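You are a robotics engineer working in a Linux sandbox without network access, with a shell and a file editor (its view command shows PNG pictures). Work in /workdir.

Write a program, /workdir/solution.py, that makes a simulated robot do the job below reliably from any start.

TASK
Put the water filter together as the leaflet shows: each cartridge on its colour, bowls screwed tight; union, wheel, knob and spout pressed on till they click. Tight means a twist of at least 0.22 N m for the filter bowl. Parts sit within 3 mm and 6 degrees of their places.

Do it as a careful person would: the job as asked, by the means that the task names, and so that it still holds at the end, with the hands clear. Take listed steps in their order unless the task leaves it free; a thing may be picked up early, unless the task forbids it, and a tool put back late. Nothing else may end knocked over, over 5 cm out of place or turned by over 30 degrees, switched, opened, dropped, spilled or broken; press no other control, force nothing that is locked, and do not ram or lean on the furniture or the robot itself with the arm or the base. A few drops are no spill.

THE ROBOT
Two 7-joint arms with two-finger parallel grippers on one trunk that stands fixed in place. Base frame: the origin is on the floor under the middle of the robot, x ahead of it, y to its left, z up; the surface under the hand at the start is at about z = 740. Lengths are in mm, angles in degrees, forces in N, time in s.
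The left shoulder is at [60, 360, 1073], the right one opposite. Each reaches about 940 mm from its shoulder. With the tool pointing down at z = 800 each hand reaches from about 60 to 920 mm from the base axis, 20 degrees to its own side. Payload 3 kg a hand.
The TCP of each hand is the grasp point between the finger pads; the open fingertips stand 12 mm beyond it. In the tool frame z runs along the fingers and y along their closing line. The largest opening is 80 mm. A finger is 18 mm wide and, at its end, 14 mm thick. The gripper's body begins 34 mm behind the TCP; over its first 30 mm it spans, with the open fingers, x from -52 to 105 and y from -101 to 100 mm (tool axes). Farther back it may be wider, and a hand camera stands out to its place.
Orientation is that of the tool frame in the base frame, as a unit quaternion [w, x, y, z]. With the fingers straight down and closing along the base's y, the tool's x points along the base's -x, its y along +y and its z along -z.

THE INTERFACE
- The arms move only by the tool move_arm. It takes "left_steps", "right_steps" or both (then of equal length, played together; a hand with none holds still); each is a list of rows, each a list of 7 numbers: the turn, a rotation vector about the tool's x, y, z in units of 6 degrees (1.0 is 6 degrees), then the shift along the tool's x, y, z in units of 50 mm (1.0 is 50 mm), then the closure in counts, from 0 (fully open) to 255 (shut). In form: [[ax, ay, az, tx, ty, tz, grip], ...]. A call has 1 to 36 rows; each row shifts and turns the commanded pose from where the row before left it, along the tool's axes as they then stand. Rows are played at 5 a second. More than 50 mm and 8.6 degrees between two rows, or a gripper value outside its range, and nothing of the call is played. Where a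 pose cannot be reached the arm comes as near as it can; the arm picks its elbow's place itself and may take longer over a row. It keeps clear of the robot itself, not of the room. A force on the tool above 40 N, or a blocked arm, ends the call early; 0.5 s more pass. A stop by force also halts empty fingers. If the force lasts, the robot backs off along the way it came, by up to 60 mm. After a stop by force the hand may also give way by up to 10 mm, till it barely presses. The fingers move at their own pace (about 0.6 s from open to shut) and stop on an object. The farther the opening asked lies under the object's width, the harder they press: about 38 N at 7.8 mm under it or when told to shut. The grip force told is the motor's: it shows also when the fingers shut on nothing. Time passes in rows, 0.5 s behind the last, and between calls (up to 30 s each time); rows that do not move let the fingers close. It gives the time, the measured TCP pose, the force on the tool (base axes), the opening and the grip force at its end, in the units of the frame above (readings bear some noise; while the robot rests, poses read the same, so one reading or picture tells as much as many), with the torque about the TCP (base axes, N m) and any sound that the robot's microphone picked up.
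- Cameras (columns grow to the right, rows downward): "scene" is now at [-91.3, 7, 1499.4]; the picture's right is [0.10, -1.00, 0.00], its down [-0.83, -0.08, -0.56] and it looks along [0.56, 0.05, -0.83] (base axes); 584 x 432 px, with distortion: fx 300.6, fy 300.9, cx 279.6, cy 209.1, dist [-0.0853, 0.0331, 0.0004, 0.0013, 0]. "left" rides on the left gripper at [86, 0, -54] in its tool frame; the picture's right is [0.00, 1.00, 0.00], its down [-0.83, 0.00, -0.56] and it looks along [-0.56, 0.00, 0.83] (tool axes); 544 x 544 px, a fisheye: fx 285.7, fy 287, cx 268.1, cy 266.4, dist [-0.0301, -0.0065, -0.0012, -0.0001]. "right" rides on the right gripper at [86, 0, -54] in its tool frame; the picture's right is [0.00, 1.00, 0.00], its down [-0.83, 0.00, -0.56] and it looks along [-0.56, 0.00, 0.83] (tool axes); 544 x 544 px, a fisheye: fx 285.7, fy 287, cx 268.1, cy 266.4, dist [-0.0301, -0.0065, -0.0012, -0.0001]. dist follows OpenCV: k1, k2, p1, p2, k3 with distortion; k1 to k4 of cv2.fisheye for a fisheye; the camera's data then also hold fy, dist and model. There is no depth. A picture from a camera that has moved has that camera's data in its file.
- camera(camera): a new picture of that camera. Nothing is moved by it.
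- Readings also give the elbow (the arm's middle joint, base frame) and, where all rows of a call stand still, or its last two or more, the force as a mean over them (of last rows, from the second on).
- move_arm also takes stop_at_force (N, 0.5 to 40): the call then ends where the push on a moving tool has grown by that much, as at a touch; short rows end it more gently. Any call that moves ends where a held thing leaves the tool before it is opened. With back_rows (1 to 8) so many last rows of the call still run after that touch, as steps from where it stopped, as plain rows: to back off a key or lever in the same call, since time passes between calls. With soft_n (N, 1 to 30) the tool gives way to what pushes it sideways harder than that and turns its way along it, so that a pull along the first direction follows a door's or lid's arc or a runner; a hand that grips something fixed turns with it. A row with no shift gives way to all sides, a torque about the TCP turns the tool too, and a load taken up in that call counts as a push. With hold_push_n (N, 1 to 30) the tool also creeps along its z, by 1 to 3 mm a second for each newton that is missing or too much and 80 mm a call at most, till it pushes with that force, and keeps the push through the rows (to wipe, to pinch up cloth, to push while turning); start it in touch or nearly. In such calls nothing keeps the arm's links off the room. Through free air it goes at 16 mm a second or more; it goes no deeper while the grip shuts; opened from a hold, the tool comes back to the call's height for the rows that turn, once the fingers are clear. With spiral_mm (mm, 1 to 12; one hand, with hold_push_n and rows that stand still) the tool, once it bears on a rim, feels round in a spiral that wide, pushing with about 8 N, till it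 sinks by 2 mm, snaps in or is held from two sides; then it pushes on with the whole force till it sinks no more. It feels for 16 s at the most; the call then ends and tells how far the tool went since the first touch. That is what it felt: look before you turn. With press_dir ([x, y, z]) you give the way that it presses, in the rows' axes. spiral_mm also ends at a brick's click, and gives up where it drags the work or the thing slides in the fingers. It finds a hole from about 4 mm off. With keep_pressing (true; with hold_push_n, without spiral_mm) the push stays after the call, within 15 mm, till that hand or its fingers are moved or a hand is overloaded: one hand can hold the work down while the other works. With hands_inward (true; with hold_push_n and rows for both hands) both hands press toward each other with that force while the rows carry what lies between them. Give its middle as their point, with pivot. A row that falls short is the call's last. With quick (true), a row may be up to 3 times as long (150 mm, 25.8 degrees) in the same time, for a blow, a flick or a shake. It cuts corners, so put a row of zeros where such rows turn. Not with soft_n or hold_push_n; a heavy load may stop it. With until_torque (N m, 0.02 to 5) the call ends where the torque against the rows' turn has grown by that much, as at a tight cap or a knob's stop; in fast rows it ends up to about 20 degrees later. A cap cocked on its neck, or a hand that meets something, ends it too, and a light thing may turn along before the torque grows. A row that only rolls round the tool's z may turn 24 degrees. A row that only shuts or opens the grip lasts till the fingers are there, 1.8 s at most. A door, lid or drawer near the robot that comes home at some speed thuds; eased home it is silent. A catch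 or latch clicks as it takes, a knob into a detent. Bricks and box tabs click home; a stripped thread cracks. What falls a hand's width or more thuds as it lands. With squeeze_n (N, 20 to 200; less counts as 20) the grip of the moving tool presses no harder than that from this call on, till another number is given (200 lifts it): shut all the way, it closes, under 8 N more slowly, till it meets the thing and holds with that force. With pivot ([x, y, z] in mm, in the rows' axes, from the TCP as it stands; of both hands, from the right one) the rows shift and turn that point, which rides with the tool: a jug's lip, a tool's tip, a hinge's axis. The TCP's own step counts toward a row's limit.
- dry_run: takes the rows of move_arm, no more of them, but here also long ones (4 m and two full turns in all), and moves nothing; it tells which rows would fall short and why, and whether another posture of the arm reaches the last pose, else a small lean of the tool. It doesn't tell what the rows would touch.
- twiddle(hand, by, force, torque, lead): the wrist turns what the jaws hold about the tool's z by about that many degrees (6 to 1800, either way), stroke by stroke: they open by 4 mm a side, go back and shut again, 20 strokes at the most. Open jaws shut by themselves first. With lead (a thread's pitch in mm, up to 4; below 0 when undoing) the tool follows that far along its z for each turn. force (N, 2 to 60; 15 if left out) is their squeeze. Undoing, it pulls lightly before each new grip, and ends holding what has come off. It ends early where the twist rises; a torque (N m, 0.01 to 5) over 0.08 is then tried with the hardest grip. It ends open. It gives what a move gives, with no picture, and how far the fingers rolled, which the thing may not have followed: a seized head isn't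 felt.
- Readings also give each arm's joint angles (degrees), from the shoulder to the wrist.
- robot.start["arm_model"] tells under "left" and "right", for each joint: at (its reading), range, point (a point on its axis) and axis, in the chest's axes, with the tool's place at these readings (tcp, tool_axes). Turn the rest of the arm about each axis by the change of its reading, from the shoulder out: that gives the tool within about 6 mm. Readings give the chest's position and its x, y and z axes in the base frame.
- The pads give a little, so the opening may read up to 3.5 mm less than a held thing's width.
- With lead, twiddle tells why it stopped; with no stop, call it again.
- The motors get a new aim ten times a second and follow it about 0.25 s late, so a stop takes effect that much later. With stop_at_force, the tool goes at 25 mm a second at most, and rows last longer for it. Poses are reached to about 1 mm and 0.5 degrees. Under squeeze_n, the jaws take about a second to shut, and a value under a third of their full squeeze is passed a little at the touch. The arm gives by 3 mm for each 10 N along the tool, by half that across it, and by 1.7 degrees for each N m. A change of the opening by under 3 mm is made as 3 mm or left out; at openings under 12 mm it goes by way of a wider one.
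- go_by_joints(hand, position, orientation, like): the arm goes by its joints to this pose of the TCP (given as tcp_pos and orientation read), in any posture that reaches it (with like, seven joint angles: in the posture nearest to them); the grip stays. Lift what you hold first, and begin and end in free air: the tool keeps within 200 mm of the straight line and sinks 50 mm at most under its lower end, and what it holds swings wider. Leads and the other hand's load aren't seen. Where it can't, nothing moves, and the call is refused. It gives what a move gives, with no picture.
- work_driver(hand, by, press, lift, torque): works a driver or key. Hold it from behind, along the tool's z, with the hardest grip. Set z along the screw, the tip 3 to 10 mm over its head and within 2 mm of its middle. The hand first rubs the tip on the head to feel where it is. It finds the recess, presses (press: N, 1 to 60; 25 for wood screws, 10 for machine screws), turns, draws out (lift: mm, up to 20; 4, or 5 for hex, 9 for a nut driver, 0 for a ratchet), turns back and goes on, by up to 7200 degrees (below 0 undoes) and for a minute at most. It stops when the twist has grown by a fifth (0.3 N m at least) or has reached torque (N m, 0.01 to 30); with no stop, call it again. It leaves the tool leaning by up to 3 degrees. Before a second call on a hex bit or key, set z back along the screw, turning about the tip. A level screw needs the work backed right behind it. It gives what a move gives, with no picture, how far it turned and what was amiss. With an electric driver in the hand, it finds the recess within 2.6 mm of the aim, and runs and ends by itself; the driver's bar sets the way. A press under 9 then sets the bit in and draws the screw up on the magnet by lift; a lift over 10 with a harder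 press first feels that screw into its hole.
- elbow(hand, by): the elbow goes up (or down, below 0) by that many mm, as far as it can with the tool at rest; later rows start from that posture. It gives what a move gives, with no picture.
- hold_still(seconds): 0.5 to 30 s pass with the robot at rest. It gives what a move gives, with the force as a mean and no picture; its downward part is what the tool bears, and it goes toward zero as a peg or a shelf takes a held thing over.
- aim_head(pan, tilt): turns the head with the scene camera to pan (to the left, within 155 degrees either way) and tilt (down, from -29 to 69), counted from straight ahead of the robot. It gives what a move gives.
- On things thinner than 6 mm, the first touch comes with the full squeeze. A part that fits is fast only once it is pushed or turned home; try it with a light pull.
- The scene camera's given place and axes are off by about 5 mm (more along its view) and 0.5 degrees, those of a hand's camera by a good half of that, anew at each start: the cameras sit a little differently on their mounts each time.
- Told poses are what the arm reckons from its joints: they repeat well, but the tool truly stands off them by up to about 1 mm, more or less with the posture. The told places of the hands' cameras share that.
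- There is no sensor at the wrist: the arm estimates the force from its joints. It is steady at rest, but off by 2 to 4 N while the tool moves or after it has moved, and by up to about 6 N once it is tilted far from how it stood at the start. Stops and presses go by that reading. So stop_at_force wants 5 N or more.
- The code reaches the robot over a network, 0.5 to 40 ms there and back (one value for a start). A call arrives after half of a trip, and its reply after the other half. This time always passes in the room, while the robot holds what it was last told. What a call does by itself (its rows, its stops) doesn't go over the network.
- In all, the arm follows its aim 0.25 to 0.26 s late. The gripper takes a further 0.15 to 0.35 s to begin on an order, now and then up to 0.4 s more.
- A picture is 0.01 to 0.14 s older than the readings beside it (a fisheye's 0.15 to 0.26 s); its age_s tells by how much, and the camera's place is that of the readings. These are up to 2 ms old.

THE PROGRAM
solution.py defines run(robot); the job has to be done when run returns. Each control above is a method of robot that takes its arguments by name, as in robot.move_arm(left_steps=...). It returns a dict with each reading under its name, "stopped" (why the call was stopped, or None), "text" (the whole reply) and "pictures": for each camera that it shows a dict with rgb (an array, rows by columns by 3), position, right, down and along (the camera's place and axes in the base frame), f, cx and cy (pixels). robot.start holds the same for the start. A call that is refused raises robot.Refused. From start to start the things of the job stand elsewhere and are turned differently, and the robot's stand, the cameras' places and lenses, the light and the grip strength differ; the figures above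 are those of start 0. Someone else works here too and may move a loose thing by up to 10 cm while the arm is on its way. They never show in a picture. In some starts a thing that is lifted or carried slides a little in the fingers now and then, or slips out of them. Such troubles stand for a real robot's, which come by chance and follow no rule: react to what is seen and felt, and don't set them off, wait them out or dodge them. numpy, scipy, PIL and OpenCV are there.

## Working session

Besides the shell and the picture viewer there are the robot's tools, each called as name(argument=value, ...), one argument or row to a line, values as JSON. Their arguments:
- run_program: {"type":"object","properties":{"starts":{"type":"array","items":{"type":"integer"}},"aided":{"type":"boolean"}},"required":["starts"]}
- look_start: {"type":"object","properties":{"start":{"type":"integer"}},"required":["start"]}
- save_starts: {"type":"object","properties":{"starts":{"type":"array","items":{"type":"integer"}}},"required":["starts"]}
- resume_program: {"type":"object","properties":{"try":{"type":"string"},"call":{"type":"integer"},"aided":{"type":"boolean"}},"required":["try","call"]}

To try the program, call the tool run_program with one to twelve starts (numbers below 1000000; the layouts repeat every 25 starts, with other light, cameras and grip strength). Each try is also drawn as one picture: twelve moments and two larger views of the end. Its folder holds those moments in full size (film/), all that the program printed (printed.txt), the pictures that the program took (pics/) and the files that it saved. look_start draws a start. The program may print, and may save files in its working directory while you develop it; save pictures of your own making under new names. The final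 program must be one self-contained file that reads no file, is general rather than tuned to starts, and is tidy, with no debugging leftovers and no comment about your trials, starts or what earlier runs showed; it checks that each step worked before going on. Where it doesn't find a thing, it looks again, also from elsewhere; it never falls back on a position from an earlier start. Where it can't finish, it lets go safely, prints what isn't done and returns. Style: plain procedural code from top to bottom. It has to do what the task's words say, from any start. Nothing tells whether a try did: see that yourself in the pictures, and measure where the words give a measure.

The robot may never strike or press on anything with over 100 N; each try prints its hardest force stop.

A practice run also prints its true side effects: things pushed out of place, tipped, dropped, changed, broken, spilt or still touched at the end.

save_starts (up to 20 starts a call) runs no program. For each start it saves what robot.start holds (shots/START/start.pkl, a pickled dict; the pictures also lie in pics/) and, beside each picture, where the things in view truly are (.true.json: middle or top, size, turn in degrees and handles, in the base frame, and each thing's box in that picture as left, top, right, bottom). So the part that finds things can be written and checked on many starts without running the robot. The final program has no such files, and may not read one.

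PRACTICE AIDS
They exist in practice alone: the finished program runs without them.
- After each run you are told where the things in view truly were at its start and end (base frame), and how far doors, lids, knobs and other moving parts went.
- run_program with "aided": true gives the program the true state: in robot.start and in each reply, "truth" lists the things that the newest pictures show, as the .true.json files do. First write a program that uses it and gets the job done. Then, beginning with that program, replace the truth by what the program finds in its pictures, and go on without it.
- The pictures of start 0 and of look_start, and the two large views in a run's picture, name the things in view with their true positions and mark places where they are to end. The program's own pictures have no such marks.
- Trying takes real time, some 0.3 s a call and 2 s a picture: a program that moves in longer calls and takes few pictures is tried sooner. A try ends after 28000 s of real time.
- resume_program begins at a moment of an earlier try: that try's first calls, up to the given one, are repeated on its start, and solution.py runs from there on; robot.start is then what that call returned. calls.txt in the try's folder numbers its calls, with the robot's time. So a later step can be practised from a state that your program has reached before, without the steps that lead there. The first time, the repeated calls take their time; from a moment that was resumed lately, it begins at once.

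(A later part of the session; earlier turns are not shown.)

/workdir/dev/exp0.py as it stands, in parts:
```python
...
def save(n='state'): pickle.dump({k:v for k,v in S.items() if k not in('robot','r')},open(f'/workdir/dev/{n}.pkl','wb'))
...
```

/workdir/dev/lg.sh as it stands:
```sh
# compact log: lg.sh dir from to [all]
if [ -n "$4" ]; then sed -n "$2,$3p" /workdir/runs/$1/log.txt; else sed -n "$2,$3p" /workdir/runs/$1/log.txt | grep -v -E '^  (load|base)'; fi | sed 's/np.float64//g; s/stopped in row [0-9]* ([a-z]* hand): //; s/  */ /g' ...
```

run_program(
  starts=[38,39,40,41],
  aided=true,
)

```text
start 38: the program ran to its end; ended at 2765 s after 1125 calls; force stops 1, the hardest at 40 N; side effects: none; picture: runs/035_start38/film.png
truly, at the start (base frame, mm): filter base middle [495.0, 3.0, 770.0], turned 7.0 degrees; bowl seal middle [432.0, 313.0, 758.0], turned -90.0 degrees; sediment cartridge middle [506.0, 562.0, 758.0], turned 6.0 degrees; centring disc middle [363.0, 519.0, 751.0], turned 175.0 degrees; bowl seal middle [517.0, 314.0, 758.0], turned -90.0 degrees; carbon cartridge middle [601.0, 467.0, 790.0], turned -90.0 degrees; centring disc middle [495.0, 400.0, 759.0], turned 140.0 degrees; bowl seal middle [602.0, 315.0, 758.0], turned -90.0 degrees; mineral cartridge middle [591.0, 189.0, 759.0], turned 2.0 degrees; centring disc middle [657.0, 477.0, 751.0], turned -82.0 degrees; inlet strainer middle [355.0, 295.0, 764.0], turned 146.0 degrees; filter bowl middle [682.0, -244.0, 772.0], turned -67.0 degrees; filter bowl middle [632.0, -319.0, 776.0], turned 89.0 degrees; filter bowl middle [499.0, -315.0, 776.0], turned -134.0 degrees; hose union middle [421.0, 471.0, 764.0], turned 93.0 degrees; month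 wheel middle [539.0, -381.0, 754.0], turned -19.0 degrees
truly, at the end (base frame, mm): filter base middle [495.0, 2.0, 770.0], turned 7.0 degrees; bowl seal middle [582.0, 44.0, 777.0], turned -93.0 degrees; sediment cartridge middle [400.0, 20.0, 817.0], turned 173.0 degrees; centring disc middle [583.0, 44.0, 859.0], turned 123.0 degrees; bowl seal middle [491.0, 32.0, 777.0], turned -128.0 degrees; carbon cartridge middle [491.0, 32.0, 817.0], turned 37.0 degrees; centring disc middle [492.0, 31.0, 859.0], turned -23.0 degrees; bowl seal middle [400.0, 20.0, 777.0], turned -148.0 degrees; mineral cartridge middle [583.0, 43.0, 817.0], turned 7.0 degrees; centring disc middle [401.0, 21.0, 859.0], turned 15.0 degrees; filter bowl middle [582.0, 44.0, 837.0], turned -81.0 degrees; filter bowl middle [491.0, 32.0, 837.0], turned -138.0 degrees; filter bowl middle [400.0, 20.0, 837.0], turned -113.0 degrees; hose union middle [369.0, -56.0, 802.0], turned 7.0 degrees; month wheel middle [454.0, -45.0, 790.0], turned -180.0 degrees; flow knob middle [546.0, -34.0, 793.0], turned 116.0 degrees
Not done: spout

start 39: the program ran to its end; ended at 1294 s after 504 calls; force stops 0; side effects: none; picture: runs/035_start39/film.png
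truly, at the start (base frame, mm): filter base middle [450.0, 40.0, 770.0], turned -55.0 degrees; bowl seal middle [437.0, 276.0, 758.0], turned -88.0 degrees; sediment cartridge middle [573.0, 353.0, 790.0], turned -7.0 degrees; centring disc middle [453.0, 403.0, 759.0], turned -27.0 degrees; bowl seal middle [522.0, 279.0, 758.0], turned -88.0 degrees; carbon cartridge middle [570.0, 431.0, 790.0], turned -76.0 degrees; centring disc middle [638.0, 367.0, 759.0], turned 23.0 degrees; bowl seal middle [607.0, 282.0, 758.0], turned -88.0 degrees; mineral cartridge middle [350.0, 454.0, 790.0], turned -93.0 degrees; centring disc middle [660.0, 464.0, 751.0], turned -154.0 degrees; inlet strainer middle [345.0, 312.0, 764.0], turned 56.0 degrees; filter bowl middle [600.0, -445.0, 774.0], turned -134.0 degrees; filter bowl middle [403.0, -219.0, 776.0], turned -18.0 degrees; filter bowl middle [616.0, -284.0, 776.0], turned -85.0 degrees; hose union middle [342.0, 378.0, 764.0], turned 77.0 degrees; month wheel middle [538.0, -427.0, 756.0], turned -107.0 degrees
truly, at the end (base frame, mm): filter base middle [450.0, 40.0, 770.0], turned -55.0 degrees; bowl seal middle [527.0, -19.0, 777.0], turned -92.0 degrees; sediment cartridge middle [422.0, 132.0, 817.0], turned -153.0 degrees; centring disc middle [527.0, -19.0, 859.0], turned -82.0 degrees; bowl seal middle [423.0, 132.0, 777.0], turned -78.0 degrees; carbon cartridge middle [474.0, 56.0, 817.0], turned 140.0 degrees; bowl seal middle [474.0, 57.0, 777.0], turned -150.0 degrees; mineral cartridge middle [527.0, -19.0, 817.0], turned -150.0 degrees; centring disc middle [475.0, 56.0, 859.0], turned 61.0 degrees; filter bowl middle [475.0, 57.0, 837.0], turned -36.0 degrees; filter bowl middle [422.0, 133.0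, 837.0], turned 144.0 degrees; filter bowl middle [527.0, -19.0, 837.0], turned 17.0 degrees; hose union middle [340.0, 125.0, 802.0], turned -56.0 degrees; month wheel middle [389.0, 54.0, 790.0], turned 174.0 degrees; flow knob middle [441.0, -22.0, 793.0], turned 79.0 degrees; swan spout middle [462.0, -103.0, 846.0], turned -55.0 degrees
The filter is assembled.

start 40: the program ran to its end; ended at 1625 s after 643 calls; force stops 0; side effects: none; picture: runs/035_start40/film.png
truly, at the start (base frame, mm): filter base middle [561.0, -62.0, 770.0], turned -96.0 degrees; bowl seal middle [434.0, 163.0, 758.0], turned -88.0 degrees; sediment cartridge middle [486.0, 417.0, 758.0], turned 1.0 degrees; centring disc middle [432.0, 241.0, 760.0], turned -88.0 degrees; bowl seal middle [519.0, 165.0, 758.0], turned -88.0 degrees; carbon cartridge middle [571.0, 344.0, 790.0], turned -75.0 degrees; centring disc middle [517.0, 243.0, 760.0], turned -88.0 degrees; bowl seal middle [604.0, 168.0, 758.0], turned -88.0 degrees; mineral cartridge middle [416.0, 345.0, 790.0], turned 12.0 degrees; centring disc middle [577.0, 242.0, 759.0], turned 94.0 degrees; inlet strainer middle [466.0, 295.0, 764.0], turned -92.0 degrees; filter bowl middle [560.0, -365.0, 777.0], turned -136.0 degrees; filter bowl middle [594.0, -520.0, 776.0], turned -164.0 degrees; filter bowl middle [491.0, -510.0, 776.0], turned -155.0 degrees; hose union middle [341.0, 282.0, 764.0], turned -53.0 degrees; month wheel middle [376.0, -396.0, 756.0], turned 8.0 degrees
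truly, at the end (base frame, mm): filter base middle [561.0, -64.0, 770.0], turned -95.0 degrees; bowl seal middle [583.0, -158.0, 777.0], turned -32.0 degrees; sediment cartridge middle [600.0, 25.0, 817.0], turned -155.0 degrees; centring disc middle [591.0, -67.0, 859.0], turned -98.0 degrees; bowl seal middle [591.0, -67.0, 777.0], turned 1.0 degrees; carbon cartridge middle [591.0, -67.0, 817.0], turned 101.0 degrees; centring disc middle [600.0, 25.0, 859.0], turned -73.0 degrees; bowl seal middle [599.0, 24.0, 777.0], turned -48.0 degrees; mineral cartridge middle [583.0, -158.0, 817.0], turned -23.0 degrees; centring disc middle [582.0, -159.0, 859.0], turned -76.0 degrees; inlet strainer middle [563.0, 105.0, 747.0], turned 89.0 degrees; filter bowl middle [600.0, 25.0, 837.0], turned 43.0 degrees; filter bowl middle [583.0, -159.0, 837.0], turned -33.0 degrees; filter bowl middle [591.0, -67.0, 837.0], turned -105.0 degrees; hose union middle [532.0, 72.0, 802.0], turned -95.0 degrees; month wheel middle [524.0, -15.0, 790.0], turned 81.0 degrees
The filter is assembled.

start 41: the program ran to its end; ended at 1574 s after 637 calls; force stops 1, the hardest at 68 N; side effects: none; picture: runs/035_start41/film.png
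truly, at the start (base frame, mm): filter base middle [411.0, -93.0, 770.0], turned 72.0 degrees; bowl seal middle [430.0, 163.0, 758.0], turned -90.0 degrees; sediment cartridge middle [447.0, 346.0, 790.0], turned 130.0 degrees; centring disc middle [366.0, 370.0, 751.0], turned -175.0 degrees; bowl seal middle [515.0, 163.0, 758.0], turned -90.0 degrees; carbon cartridge middle [621.0, 337.0, 790.0], turned -170.0 degrees; centring disc middle [515.0, 241.0, 760.0], turned -90.0 degrees; bowl seal middle [600.0, 163.0, 758.0], turned -90.0 degrees; mineral cartridge middle [385.0, 233.0, 790.0], turned -16.0 degrees; centring disc middle [542.0, 303.0, 759.0], turned -26.0 degrees; inlet strainer middle [373.0, 123.0, 764.0], turned 104.0 degrees; filter bowl middle [628.0, -308.0, 776.0], turned 112.0 degrees; filter bowl middle [610.0, -471.0, 777.0], turned 79.0 degrees; filter bowl middle [508.0, -432.0, 777.0], turned 163.0 degrees; hose union middle [317.0, 119.0, 761.0], turned -64.0 degrees; month wheel middle [383.0, -494.0, 756.0], turned -129.0 degrees
truly, at the end (base frame, mm): filter base middle [409.0, -92.0, 770.0], turned 72.0 degrees; bowl seal middle [409.0, 5.0, 777.0], turned 74.0 degrees; sediment cartridge middle [352.0, -169.0, 817.0], turned 112.0 degrees; centring disc middle [410.0, 5.0, 859.0], turned -163.0 degrees; bowl seal middle [381.0, -83.0, 777.0], turned -97.0 degrees; carbon cartridge middle [381.0, -83.0, 817.0], turned -96.0 degrees; centring disc middle [381.0, -83.0, 859.0], turned -170.0 degrees; bowl seal middle [352.0, -170.0, 777.0], turned -31.0 degrees; mineral cartridge middle [410.0, 6.0, 817.0], turned -49.0 degrees; centring disc middle [353.0, -169.0, 859.0], turned -29.0 degrees; inlet strainer middle [410.0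, -223.0, 791.0], turned 41.0 degrees; filter bowl middle [409.0, 5.0, 837.0], turned -87.0 degrees; filter bowl middle [352.0, -170.0, 837.0], turned -68.0 degrees; filter bowl middle [381.0, -82.0, 837.0], turned -8.0 degrees; hose union middle [408.0, -231.0, 802.0], turned 72.0 degrees; month wheel middle [435.0, -148.0, 790.0], turned -48.0 degrees
The filter is assembled.
```

```bash
cd /workdir && for s in 38 39 40 41; do echo "--- $s"; wc -l runs/035_start$s/log.txt; tail -1 runs/035_start$s/log.txt; grep -E '^==' runs/035_start$s/log.txt | tr '\n' ' ' | sed 's/== //g'; echo; done; sh dev/lg.sh 035_start40 1 30
```

```text
--- 38
468 runs/035_start38/log.txt
END ['spout'] 2764.8 3228
seal 1 call None seal 2 call 111 seal 3 call 138 cream cartridge call 195 black cartridge call 231 orange cartridge call 252 disc 1 call 288 disc 2 call 370 disc 3 call 389 bowl 1 call 408 bowl 2 call 446 bowl 3 call 493 strainer call 544 union call 565 wheel call 585 knob call 607 spout call 627 
--- 39
362 runs/035_start39/log.txt
END [] 1294.2 1704
seal 1 call None seal 2 call 108 seal 3 call 133 cream cartridge call 158 black cartridge call 177 orange cartridge call 196 disc 1 call 215 disc 2 call 234 disc 3 call 253 bowl 1 call 273 bowl 2 call 312 bowl 3 call 353 strainer call 394 union call 415 wheel call 436 knob call 459 spout call 482 
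--- 40
421 runs/035_start40/log.txt
END [] 1625.1 2062
seal 1 call None seal 2 call 107 seal 3 call 132 cream cartridge call 156 black cartridge call 192 orange cartridge call 211 disc 1 call 230 disc 2 call 250 disc 3 call 270 bowl 1 call 291 bowl 2 call 330 bowl 3 call 370 strainer call 512 union call 545 wheel call 567 knob call 590 spout call 615 
--- 41
405 runs/035_start41/log.txt
END [] 1573.8 2090
seal 1 call None seal 2 call 109 seal 3 call 150 cream cartridge call 174 black cartridge call 195 orange cartridge call 215 disc 1 call 234 disc 2 call 253 disc 3 call 272 bowl 1 call 354 bowl 2 call 399 bowl 3 call 441 strainer call 495 union call 517 wheel call 538 knob call 563 spout call 595 
== seal 1 call None
base ['r0.40 d3.0 t0/0 y0 c0.40']
leaflet ['r0.60 [752, -98, 875] t60 c0.46']
bowl ['r0.52 d1.4 t91/90 c0.52', 'r0.48 d2.2 t91/90 c0.48', 'r0.48 d1.2 t90/91 c0.48', 'r0.14 d76.2 t88/90 c0.14']
orange ['r0.57 d1.9 t0/0 c0.57']
union ['r0.66 d0.6 t2/0 y1 c0.66']
cream ['r0.56 d1.0 t90/90 c0.56']
black ['r0.62 d1.3 t0/0 c0.62']
seal ['r0.51 d1.2 t0/0 c0.51', 'r0.51 d1.5 t1/0 c0.51', 'r0.46 d1.3 t1/0 c0.46', 'r0.09 d52.1 t0/0 c0.09']
wheel ['r0.46 d1.7 t7/0 c0.46']
knob ['r0.55 [466, -410, 759] t2 c0.55']
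disc ['r0.36 d1.0 t2/0 c0.36', 'r0.35 d1.1 t36/37 c0.35', 'r0.34 d0.3 t4/0 c0.34']
spout ['r0.35 [388, -451, 813] t3 c0.35', 'r0.16 [776, 140, 753] t91 c0.16']
strainer ['r0.41 d1.7 t0/0 c0.41', 'r0.34 d316.6 t90/0 c0.17']
surveyed call 81 150.8 271
inspect left seal r0.59 d1.5 t1/0
seal 1 left cost 2.5 lean 0.0 seat t 194.3 297
 pregrasp r0.56 d1.5 t1/0 moved [ 0. -0. -0.] paint 0.9 0.9
 down [-0.1 0.2 0.5] the force on the tool changed
 shut 4.0 38.3 of 3.9
 insert [ 0.7 -0.2 16.4] [1.0, -0.9, 1.6] 0
 work [ 2.2 -1. 0.1] [0.3, 0.0, 14.6]
```

View /workdir/runs/035_start39/film.png

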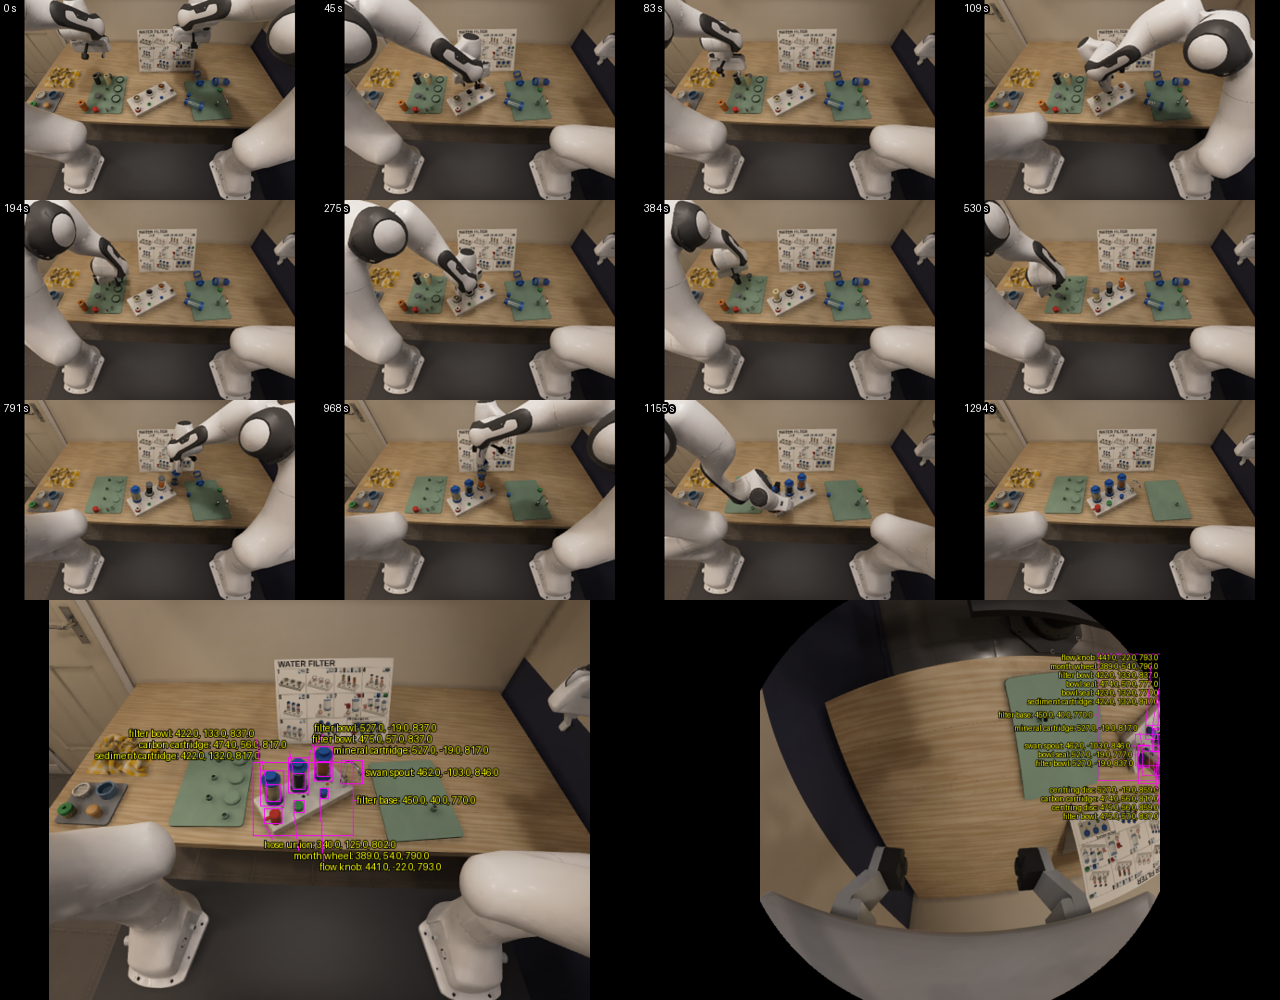

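```bash
cd /workdir
n=$(grep -n '== bowl 3' runs/035_start40/log.txt | cut -d: -f1); m=$(grep -n '== wheel' runs/035_start40/log.txt | cut -d: -f1); sh dev/lg.sh 035_start40 $n $m | head -60; echo ...; n=$(grep -n '== strainer' runs/035_start40/log.txt | cut -d: -f1); sh dev/lg.sh 035_start40 $n $m all
```

```text
== bowl 3 call 370
inspect right bowl r0.48 d1.6 t90/90
bowl 3 right cost 11.2 lean 40.0 [ 752. -420. 740.] t 946.0 1184
 pregrasp r0.49 d1.6 t90/90 moved [ 0.1 0.1 -0.2] paint 0.9 0.9
 down [ 0. -0.3 -0.3] None
 shut 56.0 38.6 of 57.0
 put down [-0.1 -0.5 0.7] 56.0
inspect right bowl r0.56 d1.6 t0/0
bowl 3 right cost 0.0 lean 0.0 seat t 985.2 1224
 pregrasp r0.51 d1.8 t0/0 moved [ 0. 0. -0.2] paint 0.7 0.8
 down [-0.2 -0.2 -0.6] None
 shut 32.8 37.4 of 34.4
 ! move_arm None the held thing left the tool; the commanded pose is now the measured one
base ['r0.48 d1.2 t0/0 y-0 c0.48', 'r0.19 d171.3 t0/0 y10 c0.19']
leaflet ['r0.69 [752, -95, 873] t60 c0.56']
bowl ['r0.60 d2.0 t90/90 c0.35', 'r0.26 d94.8 t90/90 c0.26']
union ['r0.68 d1.8 t1/0 y0 c0.68']
wheel ['r0.47 d1.8 t3/0 c0.47']
knob ['r0.51 [466, -410, 760] t3 c0.51']
spout ['r0.33 [387, -448, 814] t2 c0.33', 'r0.23 [418, 542, 749] t90 c0.16']
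strainer ['r0.49 d1.0 t0/0 c0.49', 'r0.32 d439.2 t0/0 c0.16']
surveyed call 457 1102.4 1390
inspect right bowl r0.49 d1.2 t90/90
bowl 3 right cost 29.8 lean 90.0 [ 736. -490.8 768.4] t 1143.8 1426
 pregrasp r0.50 d1.1 t90/90 moved [-0. -0. -0.1] paint 0.8 0.8
 down [ 0.1 -0.4 -0.6] None
 shut 56.0 37.7 of 57.0
 put down [0.6 0.2 0.9] 56.0
inspect right bowl r0.49 d1.2 t90/90
bowl 3 right cost 11.0 lean 50.0 [ 736. -404. 740.] t 1191.9 1472
 pregrasp r0.51 d1.0 t90/90 moved [-0. -0.3 0.3] paint 0.9 0.8
 down [ 0. 0.5 -0.4] None
 shut 56.4 38.8 of 57.0
 put down [ 0.5 -0.1 1.1] 56.4
inspect right bowl r0.52 d1.6 t0/0
bowl 3 right cost 0.0 lean 0.0 seat t 1229.2 1506
 pregrasp r0.50 d1.5 t0/0 moved [-0.1 -0. 0. ] paint 0.7 0.8
 down [0.4 0.4 0.1] None
 shut 32.8 38.1 of 34.4
 insert [0.1 0.2 2.6] [-1.1, 1.9, 2.8] 0
 ! twiddle None the twist at the wrist rose to the torque asked for
 twiddle -3.0 691.0 6 [-0.19, 0.06, -0.19]
 ! twiddle None the twist at the wrist rose to the torque asked for
 twiddle -3.1 1.0 2 [-0.11, 0.2, -0.11]
 seen [ 0.4 -0.1 -0.9] r0.55 d1.4 t0/0 0.3
== strainer call 512
inspect left strainer r0.39 d1.4 t0/0
strainer left cost 2.6 lean 20.0 seat t 1340.8 1698
 pregrasp r0.43 d1.1 t0/0 moved [-0. -0.5 -0. ] paint 0.6 0.5
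 down [-0.2 1.1 -0. ] None
 shut 12.8 37.7 of 13.4
 insert [ 0.3 0.2 16. ] [0.4, 1.8, -2.4] 0
 harder [ 0.7 0.4 14.4]
 insert [ 0. -0.1 8.2] [0.8, 1.6, -1.3] 0
 press [ 1. 0.1 -8.2] [1.4, 0.1, 5.3] 0
 seen [-0.6 1.8 -0.3] r0.31 d66.7 t0/90 0.0
== union call 545
inspect right union r0.54 d1.8 t1/0 y0
union right cost 4.8 lean 20.0 seat t 1411.6 1772
 pregrasp r0.56 d1.8 t1/0 y0 moved [-0. 0. 0.] paint 0.9 0.9
...
== strainer call 512
inspect left strainer r0.39 d1.4 t0/0
strainer left cost 2.6 lean 20.0 seat t 1340.8 1698
 pregrasp r0.43 d1.1 t0/0 moved [-0. -0.5 -0. ] paint 0.6 0.5
 down [-0.2 1.1 -0. ] None
 shut 12.8 37.7 of 13.4
 load [0.8 0.1 0. ] [-0.6 1.4 0. ] 0.7
 load [ 1.4 0. -0. ] [-1. 2. -0.] 0.7
 load is r0.00 d0.9 t1/0 w 12.8
 base [0. 2. 0.] -0.3 [0.75, 0.75]
 load [0.9 0.4 0. ] [-0.1 0.7 -0. ] 0.6
 load [-8. 0.2 -3.7] [-0. 16.3 -0. ] 0.7
 load is r0.00 d4.5 t16/1 w 12.8
 base [-0. -0. 0.2] 0.0 [0.74, 0.75]
 insert [ 0.3 0.2 16. ] [0.4, 1.8, -2.4] 0
 harder [ 0.7 0.4 14.4]
 load [-0.3 0.3 0. ] [-0.2 1.4 -0. ] 0.4
 load [-2.4 0.1 -6.2] [-0.3 3.9 -0. ] 0.6
 load is r0.00 d13.4 t4/24 w 12.8
 base [-0. 0.1 -0.1] -0.0 [0.65, 0.64]
 insert [ 0. -0.1 8.2] [0.8, 1.6, -1.3] 0
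 press [ 1. 0.1 -8.2] [1.4, 0.1, 5.3] 0
 base [ 0. -0.3 0. ] 0.1 [0.74, 0.74]
 seen [-0.6 1.8 -0.3] r0.31 d66.7 t0/90 0.0
== union call 545
inspect right union r0.54 d1.8 t1/0 y0
union right cost 4.8 lean 20.0 seat t 1411.6 1772
 pregrasp r0.56 d1.8 t1/0 y0 moved [-0. 0. 0.] paint 0.9 0.9
 down [ 0.5 -0.1 -0.4] None
 shut 32.8 37.8 of 33.8
 load [-1.1 -0.4 0.1] [-0.6 1.1 1.2] 0.3
 load [-0.1 -0.7 -3.8] [0. 3.5 1.4] 0.5
 load is r0.00 d1.9 t3/5 y0 w 32.8
 base [ 1.2 -1.4 0.1] 0.2 [0.62, 0.62]
 load [-0.3 -0.4 0. ] [-0. 0. 0.2] 0.5
 load [-1.1 -0.4 0.7] [-0. 4. 0.1] 0.5
 load is r0.00 d2.0 t0/2 y1 w 32.4
 base [ 0.2 0.1 -0.3] 0.0 [0.61, 0.6]
 insert [-0.1 0.6 -1.1] [-1.3, 2.8, 8.0] 0
 ! move_arm snap the force on the tool changed by as much as was asked; the commanded pose now lies on the row's line, as far along as the tool got
 push [ 0.1 1.4 -4. ] [-0.3, 6.4, 3.7] 1
 base [-0.2 -0.2 0. ] -0.0 [0.5, 0.5]
 seen [ 0. -0.8 -0.1] r0.51 d1.4 t1/0 y1 0.8
== wheel call 567
```

```bash
cd /workdir && sh dev/lg.sh 035_start38 1 16;  n=$(grep -n '== spout' runs/035_start38/log.txt | cut -d: -f1); sh dev/lg.sh 035_start38 $n 999 | head -50; echo; grep -n -B4 -A3 '!' runs/035_start41/log.txt | grep -v snap | grep -B4 -A3 -E 'above|blocked|force' | cut -c1-200 | head -40
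```

```text
== seal 1 call None
base ['r0.37 d2.9 t0/0 y0 c0.37', 'r0.17 d316.3 t0/0 y-82 c0.17']
leaflet ['r0.58 [789, 127, 872] t60 c0.44']
bowl ['r0.58 d1.1 t97/97 c0.58', 'r0.56 d1.4 t90/90 c0.56', 'r0.54 d1.0 t90/90 c0.54', 'r0.28 d96.4 t90/90 c0.28']
orange ['r0.63 d0.2 t90/90 c0.63']
union ['r0.63 d1.1 t1/0 y-1 c0.63']
cream ['r0.57 d1.0 t90/90 c0.57']
black ['r0.51 d1.7 t1/0 c0.51']
seal ['r0.54 d0.9 t1/0 c0.54', 'r0.52 d1.0 t1/0 c0.52', 'r0.50 d1.1 t2/0 c0.50', 'r0.09 d50.0 t1/0 c0.09']
wheel ['r0.54 d1.2 t21/23 c0.54']
knob ['r0.63 [413, -206, 760] t1 c0.63']
disc ['r0.42 d0.2 t1/0 c0.42', 'r0.40 d0.8 t5/0 c0.40', 'r0.31 d0.7 t1/3 c0.31']
spout ['r0.40 [402, -303, 814] t1 c0.40', 'r0.18 [451, -283, 813] t0 c0.18']
strainer ['r0.51 d1.1 t0/0 c0.51', 'r0.47 d543.2 t30/0 c0.15']
surveyed call 85 170.3 290
inspect left seal r0.55 d0.7 t1/0
== spout call 627
inspect right spout r0.42 [400, -305, 814] t1
spout right cost 0.7 lean 10.0 seat t 1628.4 2063
 pregrasp r0.34 [400, -305, 814] t1 moved [ 0. 0.2 -0.3] paint 0.6 0.6
 down [ 0.1 0. -1.3] None
 shut 9.4 42.7 of 9.8
 insert [-0.4 0.6 -5.4] [0.7, -0.9, -0.8] 0
 push [ 3.2 -1.4 -18.2] [0.3, -0.8, 0.9] 0
 ! move_arm thud None
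 seen [ 2. 0.2 -0.2] r0.14 [628, -53, 846] t0 0.6
inspect right spout r0.19 [643, -63, 756] t92
base ['r0.38 d1.1 t0/0 y0 c0.38', 'r0.20 d309.6 t0/0 y-95 c0.20']
leaflet ['r0.76 [791, 127, 873] t60 c0.60']
spout ['r0.41 [682, -24, 749] t93 c0.41', 'r0.22 [696, 26, 816] t2 c0.22']
surveyed call 706 1792.6 2259
inspect right spout r0.54 [680, -25, 748] t92
no plan
base ['r0.40 d0.8 t0/0 y0 c0.40', 'r0.23 d340.6 t0/0 y94 c0.23']
leaflet ['r0.77 [791, 126, 873] t60 c0.60']
spout ['r0.39 [682, -24, 749] t91 c0.39', 'r0.18 [659, 11, 814] t1 c0.17']
surveyed call 765 1938.5 2438
inspect right spout r0.58 [680, -25, 749] t93
no plan
base ['r0.44 d1.3 t0/0 y0 c0.44', 'r0.19 d327.1 t0/0 y-94 c0.19']
leaflet ['r0.76 [791, 127, 872] t60 c0.62']
spout ['r0.42 [682, -24, 749] t93 c0.42', 'r0.14 [723, -69, 813] t0 c0.14']
surveyed call 824 2077.8 2562
inspect right spout r0.53 [680, -25, 749] t92
no plan
base ['r0.39 d1.6 t0/0 y0 c0.39', 'r0.23 d288.3 t0/0 y88 c0.23']
leaflet ['r0.74 [791, 127, 872] t60 c0.57']
spout ['r0.41 [681, -24, 748] t92 c0.41', 'r0.05 [402, -303, 813] t1 c0.05']
surveyed call 883 2219.3 2704
inspect right spout r0.49 [680, -25, 748] t92
no plan
base ['r0.42 d2.0 t0/0 y0 c0.42', 'r0.15 d335.8 t0/0 y172 c0.15']
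leaflet ['r0.74 [791, 127, 872] t60 c0.59']
spout ['r0.46 [682, -25, 748] t92 c0.46', 'r0.05 [403, -299, 804] t1 c0.05']
surveyed call 942 2338.2 2815
inspect right spout r0.55 [680, -25, 749] t93
no plan
base ['r0.38 d1.1 t0/0 y0 c0.38', 'r0.20 d356.4 t0/0 y83 c0.20']
leaflet ['r0.75 [791, 127, 872] t60 c0.59']
spout ['r0.41 [680, -25, 749] t92 c0.41', 'r0.05 [402, -317, 804] t0 c0.05']
surveyed call 1001 2484.0 2970
inspect right spout r0.46 [680, -24, 748] t93
no plan
base ['r0.43 d1.4 t0/0 y0 c0.43', 'r0.19 d345.6 t0/0 y-88 c0.19']
leaflet ['r0.74 [791, 127, 873] t60 c0.59']
spout ['r0.41 [682, -24, 747] t92 c0.41', 'r0.23 [702, 29, 814] t0 c0.23']

46-  base [ 0.1 -0.   0. ] 0.0 [0.68, 0.67]
47- insert [-0.   0.  16.9] [0.0, 1.1, 0.7] 0
48- work [ 0.4 -0.4 14.1] [-4.6, 6.4, 21.5]
49- work [ 0.5 -0.3 13.8] [-5.7, 5.9, 27.7]
50:   ! move_arm None stopped in row 11 (left hand): the force on the tool passed its limit at 68 N (the readings are from after the stop); the commanded pose is now the measured one
51- work [ 0.5  0.2 11.1] [-0.8, 0.6, 1.3]
52-  base [-0.3  0.1  0.3] -0.0 [0.74, 0.73]
53- seen [ 0.5 -0.5  8.9] r0.46 d2.0 t2/10 1.7
```

```bash
cd /workdir && n=$(grep -n '== spout' runs/035_start38/log.txt | cut -d: -f1); sh dev/lg.sh 035_start38 $n $((n+22)) all; ls runs/035_start38/*.jpg | tail -16 | head -8; ls runs/035_start40/*strainer*.jpg; cat > dev/mos.py <<'E'
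import sys, numpy as np
from PIL import Image
ims=[np.array(Image.open(f).convert('RGB')) for f in sys.argv[2:]]
W=max(1100,max(i.shape[1] for i in ims)); rows=[]; cur=[]; w=0
for i in ims:
    if w+i.shape[1]>W: rows.append(cur); cur=[]; w=0
    cur.append(i); w+=i.shape[1]
rows.append(cur)
out=[]
for r in rows:
    h=max(i.shape[0] for i in r); a=np.zeros((h,W,3),np.uint8); x=0
    for i in r: a[:i.shape[0],x:x+i.shape[1]]=i; x+=i.shape[1]
    out.append(a)
Image.fromarray(np.vstack(out)).save(sys.argv[1])
E
python dev/mos.py /tmp/m.png runs/035_start40/*strainer*.jpg $(ls runs/035_start38/*spout*.jpg | head -6); cat dev/rd.py
```

```text
== spout call 627
inspect right spout r0.42 [400, -305, 814] t1
spout right cost 0.7 lean 10.0 seat t 1628.4 2063
 pregrasp r0.34 [400, -305, 814] t1 moved [ 0. 0.2 -0.3] paint 0.6 0.6
 down [ 0.1 0. -1.3] None
 shut 9.4 42.7 of 9.8
 load [-0.9 1. -0. ] [0.2 0.1 0.5] 0.4
 load [-28. 1.4 -4.1] [ 0.4 15.2 0.3] 0.6
 load is r0.00 [627, -63, 895] t15 w 9.1
 base [-0. -0.1 -0.1] -0.0 [0.72, 0.72]
 load [-1.3 -1.3 -0.4] [-0.5 0.7 -0.8] 0.6
 load [ 2.8 -1.7 1.1] [-0.7 -1.6 -0.9] 0.6
 load is r0.00 [627, -55, 873] t1 w 9.1
 base [ 0.2 0.1 -0. ] 0.1 [0.75, 0.75]
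 insert [-0.4 0.6 -5.4] [0.7, -0.9, -0.8] 0
 push [ 3.2 -1.4 -18.2] [0.3, -0.8, 0.9] 0
 ! move_arm thud None
 base [-0.3 -0.3 0.1] 0.0 [0.72, 0.71]
 seen [ 2. 0.2 -0.2] r0.14 [628, -53, 846] t0 0.6
inspect right spout r0.19 [643, -63, 756] t92
base ['r0.38 d1.1 t0/0 y0 c0.38', 'r0.20 d309.6 t0/0 y-95 c0.20']
leaflet ['r0.76 [791, 127, 873] t60 c0.60']
spout ['r0.41 [682, -24, 749] t93 c0.41', 'r0.22 [696, 26, 816] t2 c0.22']
runs/035_start38/s078_pregrasp_knob.jpg
runs/035_start38/s079_hover_knob.jpg
runs/035_start38/s080_fit_knob.jpg
runs/035_start38/s081_inspect_spout.jpg
runs/035_start38/s082_pregrasp_spout.jpg
runs/035_start38/s083_hover_spout.jpg
runs/035_start38/s084_fit_spout.jpg
runs/035_start38/s085_inspect_spout.jpg
runs/035_start40/s062_inspect_strainer.jpg
runs/035_start40/s063_pregrasp_strainer.jpg
runs/035_start40/s064_hover_strainer.jpg
runs/035_start40/s065_hover_strainer.jpg
runs/035_start40/s066_fit_strainer.jpg
from lib import *
import gzip
def cellof(d,n): return pickle.load(gzip.open(f'/workdir/runs/{d}/cell{n}.pkl.gz'))
def pics(d,a=1,b=9999): return [f for f in sorted(glob.glob(f'/workdir/runs/{d}/pics/*.png'),key=num) if a<=num(f)<=b and 'scene' not in f]
def num(f): return int(f.split('/')[-1].split('_')[0])
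def near(d,p,a=1,b=9999,dist=200):
    out=[]
    for f in pics(d,a,b):
        j=json.load(open(f.replace('.png','.json'))); r=np.array(p)-j['position']
        if np.linalg.norm(r)<dist and angle_between(r,j['along'])<35: out.append(f)
    return out
def anycell(d): return pickle.load(gzip.open(sorted(glob.glob(f'/workdir/runs/{d}/cell[1-9S]*.pkl.gz'))[0]))
def views(d,fs,w=80,m=None):
    f=f'/workdir/runs/{d}/mounts.pkl'; m=m or (pickle.load(open(f,'rb')) if os.path.exists(f) else anycell(d)['mounts']); V=[]
    for f in fs:
        h='left' if 'left' in f else 'right'; v=loadview(f,m[h],w); v['hand']=h; add_paints(v); V.append(v)
    return V
def truth_of(d):
    t=json.load(open(glob.glob(f'/workdir/shots/{int(d.split("start")[1])%25}/pics/*scene*.true.json')[0])); return t['things']
def unpack(cell):
    cell["ground"] = np.float32(cell["ground"]); cell["clutter"] = np.float32(cell["clutter"])
    cell["bare"] = np.unpackbits(cell["bare"])[:cell["ground"].size].reshape(cell["ground"].shape) > 0; return cell
def first_survey(d):
    """views of the first survey, calibrated (cached)"""
    fs=pics(d)[:38]; f=f'/workdir/runs/{d}/mounts.pkl'
    if glob.glob(f'/workdir/runs/{d}/cell[1-9S]*.pkl.gz'): m=anycell(d)['mounts']
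    elif os.path.exists(f): m=pickle.load(open(f,'rb'))
    else:
        t=truth_of(d)[0]; B=pose_of([*t['centre'][:2],TABLE],turn(Z*t['yaw'])); m={}
        for h,a in (('left',8),('right',23)): m[h]=calibrate([loadview(x) for x in fs[a:a+6]],B)[0]
        pickle.dump(m,open(f,'wb'))
    return views(d,fs[:8]+fs[14:23]+fs[29:],m=m)
```

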